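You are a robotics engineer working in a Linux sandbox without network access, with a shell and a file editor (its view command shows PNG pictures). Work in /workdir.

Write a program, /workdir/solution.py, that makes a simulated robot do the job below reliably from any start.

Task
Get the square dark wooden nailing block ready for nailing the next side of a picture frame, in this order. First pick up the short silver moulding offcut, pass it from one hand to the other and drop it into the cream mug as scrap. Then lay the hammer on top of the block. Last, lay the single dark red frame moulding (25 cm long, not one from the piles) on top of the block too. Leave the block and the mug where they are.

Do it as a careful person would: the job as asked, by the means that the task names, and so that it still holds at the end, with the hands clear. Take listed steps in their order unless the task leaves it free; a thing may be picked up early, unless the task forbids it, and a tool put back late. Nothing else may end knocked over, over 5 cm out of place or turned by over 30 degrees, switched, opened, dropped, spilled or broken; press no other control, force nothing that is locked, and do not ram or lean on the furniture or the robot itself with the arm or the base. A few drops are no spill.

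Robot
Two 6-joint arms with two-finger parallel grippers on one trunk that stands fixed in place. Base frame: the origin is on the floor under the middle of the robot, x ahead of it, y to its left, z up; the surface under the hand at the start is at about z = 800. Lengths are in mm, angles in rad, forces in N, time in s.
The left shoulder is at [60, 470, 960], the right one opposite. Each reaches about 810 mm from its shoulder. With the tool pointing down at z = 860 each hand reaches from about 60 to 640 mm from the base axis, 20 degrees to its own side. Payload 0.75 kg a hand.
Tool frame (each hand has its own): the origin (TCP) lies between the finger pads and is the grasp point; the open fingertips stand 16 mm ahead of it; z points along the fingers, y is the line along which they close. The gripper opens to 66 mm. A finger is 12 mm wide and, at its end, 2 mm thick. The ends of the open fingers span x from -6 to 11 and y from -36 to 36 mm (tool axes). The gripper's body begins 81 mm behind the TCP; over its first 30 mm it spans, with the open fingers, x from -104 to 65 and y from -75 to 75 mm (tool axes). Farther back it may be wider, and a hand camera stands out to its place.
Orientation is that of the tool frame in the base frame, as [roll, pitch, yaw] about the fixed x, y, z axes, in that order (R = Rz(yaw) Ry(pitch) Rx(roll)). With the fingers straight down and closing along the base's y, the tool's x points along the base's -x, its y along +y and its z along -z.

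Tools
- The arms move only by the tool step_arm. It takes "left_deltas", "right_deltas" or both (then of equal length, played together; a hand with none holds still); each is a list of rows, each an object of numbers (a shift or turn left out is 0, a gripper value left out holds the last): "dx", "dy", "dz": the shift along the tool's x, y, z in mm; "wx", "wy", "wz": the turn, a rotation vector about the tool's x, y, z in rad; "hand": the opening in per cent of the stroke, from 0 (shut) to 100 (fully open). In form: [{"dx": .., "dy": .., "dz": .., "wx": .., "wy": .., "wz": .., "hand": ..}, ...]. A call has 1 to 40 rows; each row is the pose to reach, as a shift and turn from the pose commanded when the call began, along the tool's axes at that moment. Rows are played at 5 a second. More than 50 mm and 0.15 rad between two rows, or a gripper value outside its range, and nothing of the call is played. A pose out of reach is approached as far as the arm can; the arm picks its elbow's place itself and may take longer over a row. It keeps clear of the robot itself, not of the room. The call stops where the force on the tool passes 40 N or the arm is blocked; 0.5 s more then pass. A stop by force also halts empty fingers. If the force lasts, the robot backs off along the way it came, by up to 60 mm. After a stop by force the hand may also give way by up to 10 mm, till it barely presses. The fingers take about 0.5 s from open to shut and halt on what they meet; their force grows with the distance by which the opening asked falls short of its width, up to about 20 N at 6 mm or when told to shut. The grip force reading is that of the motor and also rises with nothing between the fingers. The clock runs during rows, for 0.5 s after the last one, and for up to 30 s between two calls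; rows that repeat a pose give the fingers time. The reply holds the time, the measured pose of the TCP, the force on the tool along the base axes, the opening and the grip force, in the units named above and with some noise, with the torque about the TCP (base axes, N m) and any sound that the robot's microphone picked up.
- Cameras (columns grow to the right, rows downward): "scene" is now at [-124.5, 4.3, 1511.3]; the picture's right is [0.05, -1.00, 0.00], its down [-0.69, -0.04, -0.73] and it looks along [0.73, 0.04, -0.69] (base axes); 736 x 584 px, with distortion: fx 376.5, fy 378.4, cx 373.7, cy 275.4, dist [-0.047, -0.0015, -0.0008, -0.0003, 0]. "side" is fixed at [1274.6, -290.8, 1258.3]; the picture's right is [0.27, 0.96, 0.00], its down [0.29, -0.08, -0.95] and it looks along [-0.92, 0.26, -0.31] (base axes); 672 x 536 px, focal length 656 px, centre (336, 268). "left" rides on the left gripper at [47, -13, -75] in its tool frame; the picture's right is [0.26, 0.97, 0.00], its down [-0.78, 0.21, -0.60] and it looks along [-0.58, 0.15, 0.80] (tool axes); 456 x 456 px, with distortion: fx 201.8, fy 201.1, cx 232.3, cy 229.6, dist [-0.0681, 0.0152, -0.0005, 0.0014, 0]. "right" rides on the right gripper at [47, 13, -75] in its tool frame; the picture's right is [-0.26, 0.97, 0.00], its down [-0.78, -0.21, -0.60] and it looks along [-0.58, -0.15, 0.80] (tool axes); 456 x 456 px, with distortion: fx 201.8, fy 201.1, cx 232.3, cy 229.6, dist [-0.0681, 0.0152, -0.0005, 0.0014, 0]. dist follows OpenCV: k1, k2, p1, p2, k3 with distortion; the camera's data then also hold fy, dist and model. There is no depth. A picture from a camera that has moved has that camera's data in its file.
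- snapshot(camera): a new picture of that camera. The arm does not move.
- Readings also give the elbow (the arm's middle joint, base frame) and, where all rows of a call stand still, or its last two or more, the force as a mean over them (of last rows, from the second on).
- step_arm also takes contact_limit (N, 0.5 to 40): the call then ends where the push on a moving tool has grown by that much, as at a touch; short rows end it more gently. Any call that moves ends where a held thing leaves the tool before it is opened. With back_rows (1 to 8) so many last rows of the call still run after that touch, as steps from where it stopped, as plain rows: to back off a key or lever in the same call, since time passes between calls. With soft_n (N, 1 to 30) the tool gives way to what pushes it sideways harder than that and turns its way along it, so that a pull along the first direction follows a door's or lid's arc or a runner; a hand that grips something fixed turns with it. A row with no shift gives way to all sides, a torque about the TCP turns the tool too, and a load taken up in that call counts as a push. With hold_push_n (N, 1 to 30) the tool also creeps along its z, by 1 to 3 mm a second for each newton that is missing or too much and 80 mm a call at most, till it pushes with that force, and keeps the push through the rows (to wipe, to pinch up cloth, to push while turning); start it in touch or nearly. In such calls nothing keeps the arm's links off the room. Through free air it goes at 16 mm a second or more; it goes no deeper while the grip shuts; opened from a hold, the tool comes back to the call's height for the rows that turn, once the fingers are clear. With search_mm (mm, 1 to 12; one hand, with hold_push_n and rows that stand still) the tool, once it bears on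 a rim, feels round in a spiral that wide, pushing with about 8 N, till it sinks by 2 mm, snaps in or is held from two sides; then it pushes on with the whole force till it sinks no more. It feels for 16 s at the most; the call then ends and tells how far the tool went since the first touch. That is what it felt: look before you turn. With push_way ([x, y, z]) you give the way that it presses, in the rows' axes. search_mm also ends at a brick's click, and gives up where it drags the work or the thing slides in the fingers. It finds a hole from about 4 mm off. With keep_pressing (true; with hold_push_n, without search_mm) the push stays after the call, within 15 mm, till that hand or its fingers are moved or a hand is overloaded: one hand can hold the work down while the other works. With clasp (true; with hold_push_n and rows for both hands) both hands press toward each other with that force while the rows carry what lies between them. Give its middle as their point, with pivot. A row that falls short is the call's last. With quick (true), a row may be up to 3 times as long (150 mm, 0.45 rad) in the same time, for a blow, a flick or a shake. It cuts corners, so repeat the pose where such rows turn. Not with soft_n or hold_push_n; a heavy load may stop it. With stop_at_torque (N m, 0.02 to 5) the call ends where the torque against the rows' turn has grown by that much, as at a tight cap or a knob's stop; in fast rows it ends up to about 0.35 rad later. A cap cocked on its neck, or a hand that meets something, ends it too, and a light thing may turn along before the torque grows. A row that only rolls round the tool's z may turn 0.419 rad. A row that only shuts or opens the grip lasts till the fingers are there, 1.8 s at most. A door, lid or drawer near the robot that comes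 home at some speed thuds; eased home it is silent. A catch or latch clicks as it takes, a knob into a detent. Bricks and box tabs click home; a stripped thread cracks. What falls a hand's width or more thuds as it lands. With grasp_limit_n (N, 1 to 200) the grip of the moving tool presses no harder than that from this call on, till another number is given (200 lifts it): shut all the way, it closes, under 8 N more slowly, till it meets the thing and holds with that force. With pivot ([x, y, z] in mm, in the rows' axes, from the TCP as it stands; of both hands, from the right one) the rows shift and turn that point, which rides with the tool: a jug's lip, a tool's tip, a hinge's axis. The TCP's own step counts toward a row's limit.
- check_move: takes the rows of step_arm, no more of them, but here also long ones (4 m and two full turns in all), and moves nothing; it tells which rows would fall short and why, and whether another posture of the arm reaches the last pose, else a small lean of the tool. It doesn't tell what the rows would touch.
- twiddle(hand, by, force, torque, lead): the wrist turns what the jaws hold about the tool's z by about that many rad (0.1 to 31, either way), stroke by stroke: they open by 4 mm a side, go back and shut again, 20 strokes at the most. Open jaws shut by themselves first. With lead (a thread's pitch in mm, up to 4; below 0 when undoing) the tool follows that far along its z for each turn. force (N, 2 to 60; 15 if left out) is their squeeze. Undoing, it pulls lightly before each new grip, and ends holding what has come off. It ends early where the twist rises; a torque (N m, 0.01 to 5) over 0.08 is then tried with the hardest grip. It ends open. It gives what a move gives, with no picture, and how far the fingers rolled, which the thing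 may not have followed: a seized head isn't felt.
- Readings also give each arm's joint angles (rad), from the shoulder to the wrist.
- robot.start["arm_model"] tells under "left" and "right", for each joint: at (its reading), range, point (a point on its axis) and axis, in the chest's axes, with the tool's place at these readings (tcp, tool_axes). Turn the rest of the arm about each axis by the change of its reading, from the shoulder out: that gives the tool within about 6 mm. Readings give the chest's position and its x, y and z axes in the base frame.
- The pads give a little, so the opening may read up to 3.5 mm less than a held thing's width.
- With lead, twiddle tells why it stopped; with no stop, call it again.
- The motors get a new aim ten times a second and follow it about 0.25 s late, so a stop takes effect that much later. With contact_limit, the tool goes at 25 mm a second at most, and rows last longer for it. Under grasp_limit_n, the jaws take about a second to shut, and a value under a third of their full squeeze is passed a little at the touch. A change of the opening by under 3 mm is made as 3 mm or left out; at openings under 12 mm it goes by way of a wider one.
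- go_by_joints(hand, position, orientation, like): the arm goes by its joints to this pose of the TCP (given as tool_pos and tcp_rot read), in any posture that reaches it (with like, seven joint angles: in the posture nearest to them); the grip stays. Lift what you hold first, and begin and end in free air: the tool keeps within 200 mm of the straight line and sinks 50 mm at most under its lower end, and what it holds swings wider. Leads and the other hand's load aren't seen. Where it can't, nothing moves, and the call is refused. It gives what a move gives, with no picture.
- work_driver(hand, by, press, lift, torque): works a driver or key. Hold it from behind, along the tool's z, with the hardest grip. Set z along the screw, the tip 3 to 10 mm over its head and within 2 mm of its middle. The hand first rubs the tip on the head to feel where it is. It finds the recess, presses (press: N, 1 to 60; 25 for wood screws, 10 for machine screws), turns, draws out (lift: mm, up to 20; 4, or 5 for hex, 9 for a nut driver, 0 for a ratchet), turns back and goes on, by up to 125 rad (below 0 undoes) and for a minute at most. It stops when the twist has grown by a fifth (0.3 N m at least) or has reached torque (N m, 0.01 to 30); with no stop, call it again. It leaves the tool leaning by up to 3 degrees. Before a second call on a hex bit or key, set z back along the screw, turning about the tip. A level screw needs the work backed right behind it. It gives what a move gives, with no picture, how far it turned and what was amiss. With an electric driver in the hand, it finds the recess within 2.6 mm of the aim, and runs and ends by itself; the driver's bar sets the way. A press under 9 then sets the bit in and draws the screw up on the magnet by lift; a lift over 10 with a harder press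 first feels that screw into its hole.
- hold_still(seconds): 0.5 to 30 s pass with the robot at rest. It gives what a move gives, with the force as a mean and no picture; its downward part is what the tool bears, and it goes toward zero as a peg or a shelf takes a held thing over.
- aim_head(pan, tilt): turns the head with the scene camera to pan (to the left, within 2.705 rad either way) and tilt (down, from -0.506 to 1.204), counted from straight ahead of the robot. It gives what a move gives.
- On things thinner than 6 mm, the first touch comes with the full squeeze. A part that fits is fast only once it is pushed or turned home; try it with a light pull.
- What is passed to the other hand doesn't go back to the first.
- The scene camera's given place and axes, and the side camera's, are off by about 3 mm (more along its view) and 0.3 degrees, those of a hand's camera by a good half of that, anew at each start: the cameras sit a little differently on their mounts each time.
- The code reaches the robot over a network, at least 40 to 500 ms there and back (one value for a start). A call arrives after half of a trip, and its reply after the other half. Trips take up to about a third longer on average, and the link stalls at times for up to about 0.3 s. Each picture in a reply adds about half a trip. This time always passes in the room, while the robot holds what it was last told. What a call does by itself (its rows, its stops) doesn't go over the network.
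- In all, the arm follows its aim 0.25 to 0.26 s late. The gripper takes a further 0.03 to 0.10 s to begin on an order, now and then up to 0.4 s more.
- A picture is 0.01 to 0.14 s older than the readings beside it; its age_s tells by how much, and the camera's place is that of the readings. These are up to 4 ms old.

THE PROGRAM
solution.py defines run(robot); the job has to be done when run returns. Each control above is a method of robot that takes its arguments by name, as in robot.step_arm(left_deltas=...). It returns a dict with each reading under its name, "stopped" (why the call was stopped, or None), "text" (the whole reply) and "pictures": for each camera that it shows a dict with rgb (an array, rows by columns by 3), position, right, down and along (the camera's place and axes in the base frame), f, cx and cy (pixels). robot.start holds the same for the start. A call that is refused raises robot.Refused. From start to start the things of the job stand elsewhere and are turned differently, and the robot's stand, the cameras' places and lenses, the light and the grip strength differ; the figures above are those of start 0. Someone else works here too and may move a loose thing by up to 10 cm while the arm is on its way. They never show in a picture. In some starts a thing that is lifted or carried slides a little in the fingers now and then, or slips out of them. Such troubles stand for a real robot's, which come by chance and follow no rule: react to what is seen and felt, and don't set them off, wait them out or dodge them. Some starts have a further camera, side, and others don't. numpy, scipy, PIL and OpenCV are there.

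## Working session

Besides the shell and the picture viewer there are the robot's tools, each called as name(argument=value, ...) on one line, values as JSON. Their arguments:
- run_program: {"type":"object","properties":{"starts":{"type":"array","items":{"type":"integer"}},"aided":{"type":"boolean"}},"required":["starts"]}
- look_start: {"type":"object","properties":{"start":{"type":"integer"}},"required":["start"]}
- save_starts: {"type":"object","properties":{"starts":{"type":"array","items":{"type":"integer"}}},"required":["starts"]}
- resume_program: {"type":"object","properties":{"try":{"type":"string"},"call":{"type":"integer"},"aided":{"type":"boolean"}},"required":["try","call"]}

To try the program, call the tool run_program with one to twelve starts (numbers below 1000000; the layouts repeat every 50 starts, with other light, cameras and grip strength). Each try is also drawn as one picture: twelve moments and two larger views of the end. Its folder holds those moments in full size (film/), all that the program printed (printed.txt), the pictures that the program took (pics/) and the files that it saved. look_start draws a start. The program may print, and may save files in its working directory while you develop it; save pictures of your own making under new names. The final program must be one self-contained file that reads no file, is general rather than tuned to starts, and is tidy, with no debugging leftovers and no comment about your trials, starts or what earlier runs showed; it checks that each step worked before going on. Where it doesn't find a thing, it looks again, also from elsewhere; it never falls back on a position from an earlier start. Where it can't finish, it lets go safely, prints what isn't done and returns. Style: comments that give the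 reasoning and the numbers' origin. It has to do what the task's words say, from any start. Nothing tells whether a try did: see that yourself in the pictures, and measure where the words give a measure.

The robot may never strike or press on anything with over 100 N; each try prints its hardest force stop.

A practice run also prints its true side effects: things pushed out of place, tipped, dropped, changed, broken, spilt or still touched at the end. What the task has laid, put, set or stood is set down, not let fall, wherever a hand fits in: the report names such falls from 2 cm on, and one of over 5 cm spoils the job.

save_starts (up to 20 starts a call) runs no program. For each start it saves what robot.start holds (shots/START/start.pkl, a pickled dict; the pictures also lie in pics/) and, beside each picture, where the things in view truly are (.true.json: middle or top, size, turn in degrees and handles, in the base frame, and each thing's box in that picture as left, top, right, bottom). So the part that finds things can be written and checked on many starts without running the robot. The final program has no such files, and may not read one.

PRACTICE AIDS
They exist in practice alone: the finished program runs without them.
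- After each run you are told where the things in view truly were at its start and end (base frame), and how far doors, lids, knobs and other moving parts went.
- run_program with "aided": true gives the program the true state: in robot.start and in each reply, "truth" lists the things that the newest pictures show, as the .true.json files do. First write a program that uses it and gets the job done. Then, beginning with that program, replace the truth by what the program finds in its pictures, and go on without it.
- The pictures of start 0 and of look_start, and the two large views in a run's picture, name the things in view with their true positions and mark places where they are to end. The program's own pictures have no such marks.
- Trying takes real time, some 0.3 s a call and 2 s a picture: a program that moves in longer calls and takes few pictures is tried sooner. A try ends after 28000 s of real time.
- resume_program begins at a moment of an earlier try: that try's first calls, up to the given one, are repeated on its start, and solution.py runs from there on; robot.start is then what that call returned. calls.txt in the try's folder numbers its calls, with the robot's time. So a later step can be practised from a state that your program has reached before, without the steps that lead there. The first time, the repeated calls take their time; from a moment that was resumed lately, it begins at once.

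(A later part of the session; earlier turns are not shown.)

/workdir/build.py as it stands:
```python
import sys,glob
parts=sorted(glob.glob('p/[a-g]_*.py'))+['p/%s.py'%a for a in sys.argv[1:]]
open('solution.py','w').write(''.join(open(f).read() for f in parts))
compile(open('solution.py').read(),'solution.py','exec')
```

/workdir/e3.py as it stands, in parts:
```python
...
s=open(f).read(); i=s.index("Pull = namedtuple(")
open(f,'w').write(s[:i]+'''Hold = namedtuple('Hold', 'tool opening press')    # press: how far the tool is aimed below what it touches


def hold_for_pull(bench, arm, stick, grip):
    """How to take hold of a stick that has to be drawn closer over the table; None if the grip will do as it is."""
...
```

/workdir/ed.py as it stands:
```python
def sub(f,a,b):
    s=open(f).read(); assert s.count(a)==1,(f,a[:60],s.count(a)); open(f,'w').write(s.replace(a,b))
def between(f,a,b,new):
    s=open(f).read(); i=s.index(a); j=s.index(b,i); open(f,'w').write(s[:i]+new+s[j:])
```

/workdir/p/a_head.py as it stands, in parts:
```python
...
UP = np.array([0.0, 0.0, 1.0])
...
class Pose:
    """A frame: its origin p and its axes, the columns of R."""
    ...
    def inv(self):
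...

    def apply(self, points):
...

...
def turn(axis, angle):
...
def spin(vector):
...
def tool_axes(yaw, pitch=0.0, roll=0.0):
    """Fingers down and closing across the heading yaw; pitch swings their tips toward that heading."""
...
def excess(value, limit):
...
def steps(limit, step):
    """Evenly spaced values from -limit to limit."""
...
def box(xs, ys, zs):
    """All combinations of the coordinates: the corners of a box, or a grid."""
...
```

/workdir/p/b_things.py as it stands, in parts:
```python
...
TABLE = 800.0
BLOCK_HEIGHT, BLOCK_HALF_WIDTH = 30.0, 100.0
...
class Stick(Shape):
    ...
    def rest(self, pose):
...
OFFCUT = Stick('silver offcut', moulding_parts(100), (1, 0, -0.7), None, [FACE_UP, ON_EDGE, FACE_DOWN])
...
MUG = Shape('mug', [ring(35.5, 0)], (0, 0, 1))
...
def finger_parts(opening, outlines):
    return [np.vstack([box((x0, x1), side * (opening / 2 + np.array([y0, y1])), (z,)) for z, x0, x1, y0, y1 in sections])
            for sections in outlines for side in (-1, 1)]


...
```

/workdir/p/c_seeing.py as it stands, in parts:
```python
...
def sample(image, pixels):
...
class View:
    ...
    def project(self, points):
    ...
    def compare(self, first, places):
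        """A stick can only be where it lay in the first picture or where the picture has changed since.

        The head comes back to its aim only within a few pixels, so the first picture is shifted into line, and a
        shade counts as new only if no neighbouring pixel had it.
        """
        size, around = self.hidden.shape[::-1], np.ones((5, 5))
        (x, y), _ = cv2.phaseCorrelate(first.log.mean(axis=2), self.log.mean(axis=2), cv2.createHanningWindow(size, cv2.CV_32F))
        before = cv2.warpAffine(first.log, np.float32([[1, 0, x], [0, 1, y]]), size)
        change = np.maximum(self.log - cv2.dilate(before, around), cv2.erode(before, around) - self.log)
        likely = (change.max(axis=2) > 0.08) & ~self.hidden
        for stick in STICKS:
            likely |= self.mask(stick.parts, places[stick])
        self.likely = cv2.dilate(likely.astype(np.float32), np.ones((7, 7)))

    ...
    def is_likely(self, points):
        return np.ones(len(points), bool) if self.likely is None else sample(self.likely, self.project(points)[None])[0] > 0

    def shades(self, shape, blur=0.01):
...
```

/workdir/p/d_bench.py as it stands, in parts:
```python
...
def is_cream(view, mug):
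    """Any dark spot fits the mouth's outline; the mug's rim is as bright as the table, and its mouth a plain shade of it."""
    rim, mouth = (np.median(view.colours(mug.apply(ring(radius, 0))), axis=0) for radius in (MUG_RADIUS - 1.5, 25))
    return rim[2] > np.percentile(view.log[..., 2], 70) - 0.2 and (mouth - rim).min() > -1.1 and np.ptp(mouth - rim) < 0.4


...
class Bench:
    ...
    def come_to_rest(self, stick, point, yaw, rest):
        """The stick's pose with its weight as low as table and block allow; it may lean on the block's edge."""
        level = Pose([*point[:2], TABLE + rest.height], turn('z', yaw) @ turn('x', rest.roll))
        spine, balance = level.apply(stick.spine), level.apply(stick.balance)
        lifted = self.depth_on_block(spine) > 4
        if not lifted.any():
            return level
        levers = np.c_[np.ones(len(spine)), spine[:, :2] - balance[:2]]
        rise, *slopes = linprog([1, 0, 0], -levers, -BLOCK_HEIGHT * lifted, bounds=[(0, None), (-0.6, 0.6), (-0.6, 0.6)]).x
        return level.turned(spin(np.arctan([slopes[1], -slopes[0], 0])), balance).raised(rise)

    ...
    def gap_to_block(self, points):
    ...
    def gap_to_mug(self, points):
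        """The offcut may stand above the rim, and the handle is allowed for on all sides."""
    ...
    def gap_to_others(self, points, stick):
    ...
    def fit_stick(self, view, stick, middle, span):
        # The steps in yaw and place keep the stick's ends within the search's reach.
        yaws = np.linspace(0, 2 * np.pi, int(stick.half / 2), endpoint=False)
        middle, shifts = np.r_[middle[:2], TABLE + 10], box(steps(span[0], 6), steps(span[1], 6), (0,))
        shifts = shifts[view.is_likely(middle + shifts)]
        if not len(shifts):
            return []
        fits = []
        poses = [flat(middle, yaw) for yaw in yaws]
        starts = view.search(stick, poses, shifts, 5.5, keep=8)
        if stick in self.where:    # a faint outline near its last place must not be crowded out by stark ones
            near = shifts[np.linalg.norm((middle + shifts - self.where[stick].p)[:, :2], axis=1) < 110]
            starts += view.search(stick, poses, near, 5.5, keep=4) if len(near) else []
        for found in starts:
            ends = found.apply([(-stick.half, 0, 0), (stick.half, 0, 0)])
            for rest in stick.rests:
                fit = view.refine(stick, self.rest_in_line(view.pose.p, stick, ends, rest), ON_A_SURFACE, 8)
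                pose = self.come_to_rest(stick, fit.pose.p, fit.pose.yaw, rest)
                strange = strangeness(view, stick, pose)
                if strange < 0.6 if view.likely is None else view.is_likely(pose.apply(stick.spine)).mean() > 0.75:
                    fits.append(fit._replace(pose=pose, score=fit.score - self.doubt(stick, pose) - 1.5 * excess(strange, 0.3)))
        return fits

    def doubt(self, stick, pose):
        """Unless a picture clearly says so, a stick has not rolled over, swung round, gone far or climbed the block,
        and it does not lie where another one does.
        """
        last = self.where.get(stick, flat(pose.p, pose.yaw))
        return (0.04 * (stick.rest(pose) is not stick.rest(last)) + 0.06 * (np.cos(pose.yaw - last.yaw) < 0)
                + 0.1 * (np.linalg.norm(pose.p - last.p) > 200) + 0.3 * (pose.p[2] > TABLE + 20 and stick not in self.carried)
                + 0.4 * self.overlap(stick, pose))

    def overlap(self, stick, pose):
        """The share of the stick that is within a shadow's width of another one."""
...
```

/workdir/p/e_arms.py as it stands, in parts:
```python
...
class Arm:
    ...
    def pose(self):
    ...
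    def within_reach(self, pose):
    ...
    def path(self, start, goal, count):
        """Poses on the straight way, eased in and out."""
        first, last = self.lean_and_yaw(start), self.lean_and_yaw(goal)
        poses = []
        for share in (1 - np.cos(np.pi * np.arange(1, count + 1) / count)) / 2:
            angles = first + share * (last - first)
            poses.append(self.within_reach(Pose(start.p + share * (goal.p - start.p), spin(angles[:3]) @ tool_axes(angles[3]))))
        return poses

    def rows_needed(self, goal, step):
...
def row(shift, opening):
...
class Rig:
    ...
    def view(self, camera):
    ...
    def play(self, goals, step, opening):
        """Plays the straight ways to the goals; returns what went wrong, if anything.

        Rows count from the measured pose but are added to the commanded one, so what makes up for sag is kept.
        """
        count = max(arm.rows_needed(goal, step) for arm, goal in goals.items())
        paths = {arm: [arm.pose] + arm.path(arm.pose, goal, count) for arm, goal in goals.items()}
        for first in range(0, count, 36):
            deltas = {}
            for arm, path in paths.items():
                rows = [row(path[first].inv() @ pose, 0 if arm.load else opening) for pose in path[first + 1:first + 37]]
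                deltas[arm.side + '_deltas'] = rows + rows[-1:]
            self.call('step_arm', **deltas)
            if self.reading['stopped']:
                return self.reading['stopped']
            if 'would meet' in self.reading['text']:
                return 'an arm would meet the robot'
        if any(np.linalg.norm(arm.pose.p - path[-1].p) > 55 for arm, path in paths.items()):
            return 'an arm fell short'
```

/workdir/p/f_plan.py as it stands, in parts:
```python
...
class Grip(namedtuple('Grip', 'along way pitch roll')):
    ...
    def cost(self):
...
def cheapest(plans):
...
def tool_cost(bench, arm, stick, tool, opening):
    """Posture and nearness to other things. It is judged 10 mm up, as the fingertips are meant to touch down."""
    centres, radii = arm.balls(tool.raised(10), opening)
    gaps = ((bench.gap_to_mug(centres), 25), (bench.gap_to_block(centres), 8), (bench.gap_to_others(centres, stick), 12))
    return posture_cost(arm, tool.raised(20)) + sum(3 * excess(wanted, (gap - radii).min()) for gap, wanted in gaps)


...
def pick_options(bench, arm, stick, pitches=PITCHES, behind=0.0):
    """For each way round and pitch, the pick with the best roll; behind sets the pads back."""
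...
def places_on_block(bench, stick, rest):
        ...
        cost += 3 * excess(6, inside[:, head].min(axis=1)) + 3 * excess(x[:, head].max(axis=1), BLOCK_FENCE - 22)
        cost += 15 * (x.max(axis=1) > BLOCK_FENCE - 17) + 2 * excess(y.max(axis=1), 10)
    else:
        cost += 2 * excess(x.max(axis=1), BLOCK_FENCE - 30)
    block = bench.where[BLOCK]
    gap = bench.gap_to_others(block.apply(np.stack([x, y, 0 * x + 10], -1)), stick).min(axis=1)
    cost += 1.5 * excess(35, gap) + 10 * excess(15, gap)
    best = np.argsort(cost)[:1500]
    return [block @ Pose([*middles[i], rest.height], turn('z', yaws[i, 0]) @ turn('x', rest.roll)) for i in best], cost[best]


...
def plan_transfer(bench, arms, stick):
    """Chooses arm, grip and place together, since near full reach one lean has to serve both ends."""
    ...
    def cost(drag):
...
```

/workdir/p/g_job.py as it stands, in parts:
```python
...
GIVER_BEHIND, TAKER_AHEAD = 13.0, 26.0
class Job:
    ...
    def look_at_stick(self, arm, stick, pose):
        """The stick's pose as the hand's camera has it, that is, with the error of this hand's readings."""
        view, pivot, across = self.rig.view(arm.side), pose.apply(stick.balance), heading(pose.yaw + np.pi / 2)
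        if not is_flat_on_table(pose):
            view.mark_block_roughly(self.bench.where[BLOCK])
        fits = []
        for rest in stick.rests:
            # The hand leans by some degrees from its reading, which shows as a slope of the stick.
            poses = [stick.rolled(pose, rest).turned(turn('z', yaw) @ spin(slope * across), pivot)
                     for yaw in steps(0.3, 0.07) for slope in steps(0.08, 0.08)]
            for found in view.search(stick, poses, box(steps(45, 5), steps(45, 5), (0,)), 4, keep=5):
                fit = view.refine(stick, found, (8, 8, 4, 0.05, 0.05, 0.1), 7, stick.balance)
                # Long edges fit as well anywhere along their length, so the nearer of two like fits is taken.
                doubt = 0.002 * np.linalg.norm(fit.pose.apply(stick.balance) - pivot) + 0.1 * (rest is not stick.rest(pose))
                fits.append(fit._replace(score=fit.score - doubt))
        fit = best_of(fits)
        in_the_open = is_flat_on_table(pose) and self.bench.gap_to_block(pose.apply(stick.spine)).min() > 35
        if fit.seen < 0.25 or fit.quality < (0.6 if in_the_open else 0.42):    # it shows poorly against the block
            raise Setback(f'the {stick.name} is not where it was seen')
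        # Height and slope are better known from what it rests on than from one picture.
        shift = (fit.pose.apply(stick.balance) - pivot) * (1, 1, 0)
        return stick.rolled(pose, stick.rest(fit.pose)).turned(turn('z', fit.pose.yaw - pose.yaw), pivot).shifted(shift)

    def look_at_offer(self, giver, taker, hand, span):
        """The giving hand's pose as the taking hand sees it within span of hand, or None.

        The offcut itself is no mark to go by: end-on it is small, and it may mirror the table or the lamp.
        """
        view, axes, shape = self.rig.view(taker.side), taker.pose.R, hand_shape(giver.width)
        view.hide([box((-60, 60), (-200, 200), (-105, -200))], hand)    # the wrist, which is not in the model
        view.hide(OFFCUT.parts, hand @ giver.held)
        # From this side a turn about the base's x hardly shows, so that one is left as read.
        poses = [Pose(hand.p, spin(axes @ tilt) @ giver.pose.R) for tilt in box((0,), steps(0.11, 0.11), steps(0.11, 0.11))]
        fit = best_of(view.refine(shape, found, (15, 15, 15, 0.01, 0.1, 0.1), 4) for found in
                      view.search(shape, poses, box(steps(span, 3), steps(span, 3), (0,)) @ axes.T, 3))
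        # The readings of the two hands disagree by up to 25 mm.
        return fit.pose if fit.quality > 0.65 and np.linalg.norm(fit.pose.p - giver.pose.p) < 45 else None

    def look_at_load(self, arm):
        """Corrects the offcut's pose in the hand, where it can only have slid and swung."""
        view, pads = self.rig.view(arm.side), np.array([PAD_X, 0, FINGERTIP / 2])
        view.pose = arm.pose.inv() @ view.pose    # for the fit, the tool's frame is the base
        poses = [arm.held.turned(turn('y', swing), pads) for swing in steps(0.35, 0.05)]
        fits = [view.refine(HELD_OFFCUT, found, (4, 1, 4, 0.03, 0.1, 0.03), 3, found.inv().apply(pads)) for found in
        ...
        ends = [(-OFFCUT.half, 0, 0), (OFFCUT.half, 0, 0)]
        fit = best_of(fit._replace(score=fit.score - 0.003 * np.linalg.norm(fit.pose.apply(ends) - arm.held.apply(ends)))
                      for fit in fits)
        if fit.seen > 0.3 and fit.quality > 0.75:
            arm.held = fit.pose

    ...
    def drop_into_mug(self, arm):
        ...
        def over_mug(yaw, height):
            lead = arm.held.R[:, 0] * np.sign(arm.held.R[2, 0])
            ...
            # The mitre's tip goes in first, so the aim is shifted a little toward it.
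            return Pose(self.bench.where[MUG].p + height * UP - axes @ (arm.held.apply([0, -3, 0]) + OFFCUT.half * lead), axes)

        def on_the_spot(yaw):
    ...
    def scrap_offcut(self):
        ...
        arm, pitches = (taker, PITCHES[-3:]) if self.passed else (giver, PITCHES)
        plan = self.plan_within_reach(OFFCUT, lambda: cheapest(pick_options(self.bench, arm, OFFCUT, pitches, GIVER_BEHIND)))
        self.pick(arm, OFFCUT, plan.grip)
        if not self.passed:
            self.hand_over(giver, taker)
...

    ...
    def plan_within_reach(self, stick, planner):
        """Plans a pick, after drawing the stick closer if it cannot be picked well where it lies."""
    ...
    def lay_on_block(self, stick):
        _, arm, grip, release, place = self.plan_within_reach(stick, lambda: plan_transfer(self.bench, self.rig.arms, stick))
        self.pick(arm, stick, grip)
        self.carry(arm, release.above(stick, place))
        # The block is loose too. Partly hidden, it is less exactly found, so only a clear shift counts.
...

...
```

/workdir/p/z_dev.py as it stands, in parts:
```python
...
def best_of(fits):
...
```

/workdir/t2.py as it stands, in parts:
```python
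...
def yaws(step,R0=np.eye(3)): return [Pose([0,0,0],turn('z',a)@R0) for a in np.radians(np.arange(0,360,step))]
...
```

```bash
cd /workdir && cat > e5.py <<'E'
from ed import *
b,c,d,e,f,g=['p/%s.py'%n for n in 'b_things c_seeing d_bench e_arms f_plan g_job'.split()]
sub(b,'''    return [np.vstack([box((x0, x1), side * (opening / 2 + np.array([y0, y1])), (z,)) for z, x0, x1, y0, y1 in sections])
''','''    return [np.vstack([box((x0, x1), side * (opening / 2 + np.array([y0, y1])), (z,))
                       for z, x0, x1, y0, y1 in sections])
''')
sub(c,'''        (x, y), _ = cv2.phaseCorrelate(first.log.mean(axis=2), self.log.mean(axis=2), cv2.createHanningWindow(size, cv2.CV_32F))
''','''        window = cv2.createHanningWindow(size, cv2.CV_32F)
        (x, y), _ = cv2.phaseCorrelate(first.log.mean(axis=2), self.log.mean(axis=2), window)
''')
sub(c,'''        return np.ones(len(points), bool) if self.likely is None else sample(self.likely, self.project(points)[None])[0] > 0
''','''        if self.likely is None:
            return np.ones(len(points), bool)
        return sample(self.likely, self.project(points)[None])[0] > 0
''')
sub(d,'''    """Any dark spot fits the mouth's outline; the mug's rim is as bright as the table, and its mouth a plain shade of it."""
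''','''    """Any dark spot fits the mouth's outline, but the mug's rim is as bright as the table and its mouth of one hue."""
''')
sub(d,'''    return rim[2] > np.percentile(view.log[..., 2], 70) - 0.2 and (mouth - rim).min() > -1.1 and np.ptp(mouth - rim) < 0.4
''','''    bright = rim[2] > np.percentile(view.log[..., 2], 70) - 0.2
    return bright and (mouth - rim).min() > -1.1 and np.ptp(mouth - rim) < 0.4
''')
sub(d,'''        rise, *slopes = linprog([1, 0, 0], -levers, -BLOCK_HEIGHT * lifted, bounds=[(0, None), (-0.6, 0.6), (-0.6, 0.6)]).x
''','''        bounds = [(0, None), (-0.6, 0.6), (-0.6, 0.6)]    # steeper than that, it would slide off
        rise, *slopes = linprog([1, 0, 0], -levers, -BLOCK_HEIGHT * lifted, bounds=bounds).x
''')
sub(d,'''                    fits.append(fit._replace(pose=pose, score=fit.score - self.doubt(stick, pose) - 1.5 * excess(strange, 0.3)))
''','''                    doubt = self.doubt(stick, pose) + 1.5 * excess(strange, 0.3)
                    fits.append(fit._replace(pose=pose, score=fit.score - doubt))
''')
sub(d,'''        return (0.04 * (stick.rest(pose) is not stick.rest(last)) + 0.06 * (np.cos(pose.yaw - last.yaw) < 0)
                + 0.1 * (np.linalg.norm(pose.p - last.p) > 200) + 0.3 * (pose.p[2] > TABLE + 20 and stick not in self.carried)
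                + 0.4 * self.overlap(stick, pose))
''','''        rolled, swung = stick.rest(pose) is not stick.rest(last), np.cos(pose.yaw - last.yaw) < 0
        far, climbed = np.linalg.norm(pose.p - last.p) > 200, pose.p[2] > TABLE + 20 and stick not in self.carried
        return 0.04 * rolled + 0.06 * swung + 0.1 * far + 0.3 * climbed + 0.4 * self.overlap(stick, pose)
''')
sub(e,'''            poses.append(self.within_reach(Pose(start.p + share * (goal.p - start.p), spin(angles[:3]) @ tool_axes(angles[3]))))
        return poses
''','''            poses.append(Pose(start.p + share * (goal.p - start.p), spin(angles[:3]) @ tool_axes(angles[3])))
        return [self.within_reach(pose) for pose in poses]
''')
sub(e,'''                rows = [row(path[first].inv() @ pose, 0 if arm.load else opening) for pose in path[first + 1:first + 37]]
''','''                here, *ahead = path[first:first + 37]
                rows = [row(here.inv() @ pose, 0 if arm.load else opening) for pose in ahead]
''')
sub(f,'''    gaps = ((bench.gap_to_mug(centres), 25), (bench.gap_to_block(centres), 8), (bench.gap_to_others(centres, stick), 12))
''','''    gaps = (bench.gap_to_mug(centres), 25), (bench.gap_to_block(centres), 8), (bench.gap_to_others(centres, stick), 12)
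''')
sub(f,'''    return [block @ Pose([*middles[i], rest.height], turn('z', yaws[i, 0]) @ turn('x', rest.roll)) for i in best], cost[best]
''','''    places = [block @ Pose([*middles[i], rest.height], turn('z', yaws[i, 0]) @ turn('x', rest.roll)) for i in best]
    return places, cost[best]
''')
sub(g,'''                doubt = 0.002 * np.linalg.norm(fit.pose.apply(stick.balance) - pivot) + 0.1 * (rest is not stick.rest(pose))
                fits.append(fit._replace(score=fit.score - doubt))
''','''                away = np.linalg.norm(fit.pose.apply(stick.balance) - pivot)
                fits.append(fit._replace(score=fit.score - 0.002 * away - 0.1 * (rest is not stick.rest(pose))))
''')
sub(g,'''        poses = [Pose(hand.p, spin(axes @ tilt) @ giver.pose.R) for tilt in box((0,), steps(0.11, 0.11), steps(0.11, 0.11))]
''','''        tilts = box((0,), steps(0.11, 0.11), steps(0.11, 0.11))
        poses = [Pose(hand.p, spin(axes @ tilt) @ giver.pose.R) for tilt in tilts]
''')
sub(g,'''        fit = best_of(fit._replace(score=fit.score - 0.003 * np.linalg.norm(fit.pose.apply(ends) - arm.held.apply(ends)))
                      for fit in fits)
''','''        slides = [np.linalg.norm(fit.pose.apply(ends) - arm.held.apply(ends)) for fit in fits]
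        fit = best_of(fit._replace(score=fit.score - 0.003 * slide) for fit, slide in zip(fits, slides))
''')
sub(g,'''            return Pose(self.bench.where[MUG].p + height * UP - axes @ (arm.held.apply([0, -3, 0]) + OFFCUT.half * lead), axes)
''','''            tip = arm.held.apply([0, -3, 0]) + OFFCUT.half * lead
            return Pose(self.bench.where[MUG].p + height * UP - axes @ tip, axes)
''')
sub(g,'''        plan = self.plan_within_reach(OFFCUT, lambda: cheapest(pick_options(self.bench, arm, OFFCUT, pitches, GIVER_BEHIND)))
''','''        plan = self.plan_within_reach(
            OFFCUT, lambda: cheapest(pick_options(self.bench, arm, OFFCUT, pitches, GIVER_BEHIND)))
''')
sub(g,'''        _, arm, grip, release, place = self.plan_within_reach(stick, lambda: plan_transfer(self.bench, self.rig.arms, stick))
''','''        _, arm, grip, release, place = self.plan_within_reach(
            stick, lambda: plan_transfer(self.bench, self.rig.arms, stick))
''')
E
python e5.py && awk 'length>120 {print FILENAME":"FNR": "length}' p/[a-g]_*.py; python build.py z_dev
```

```text
(no output)
```

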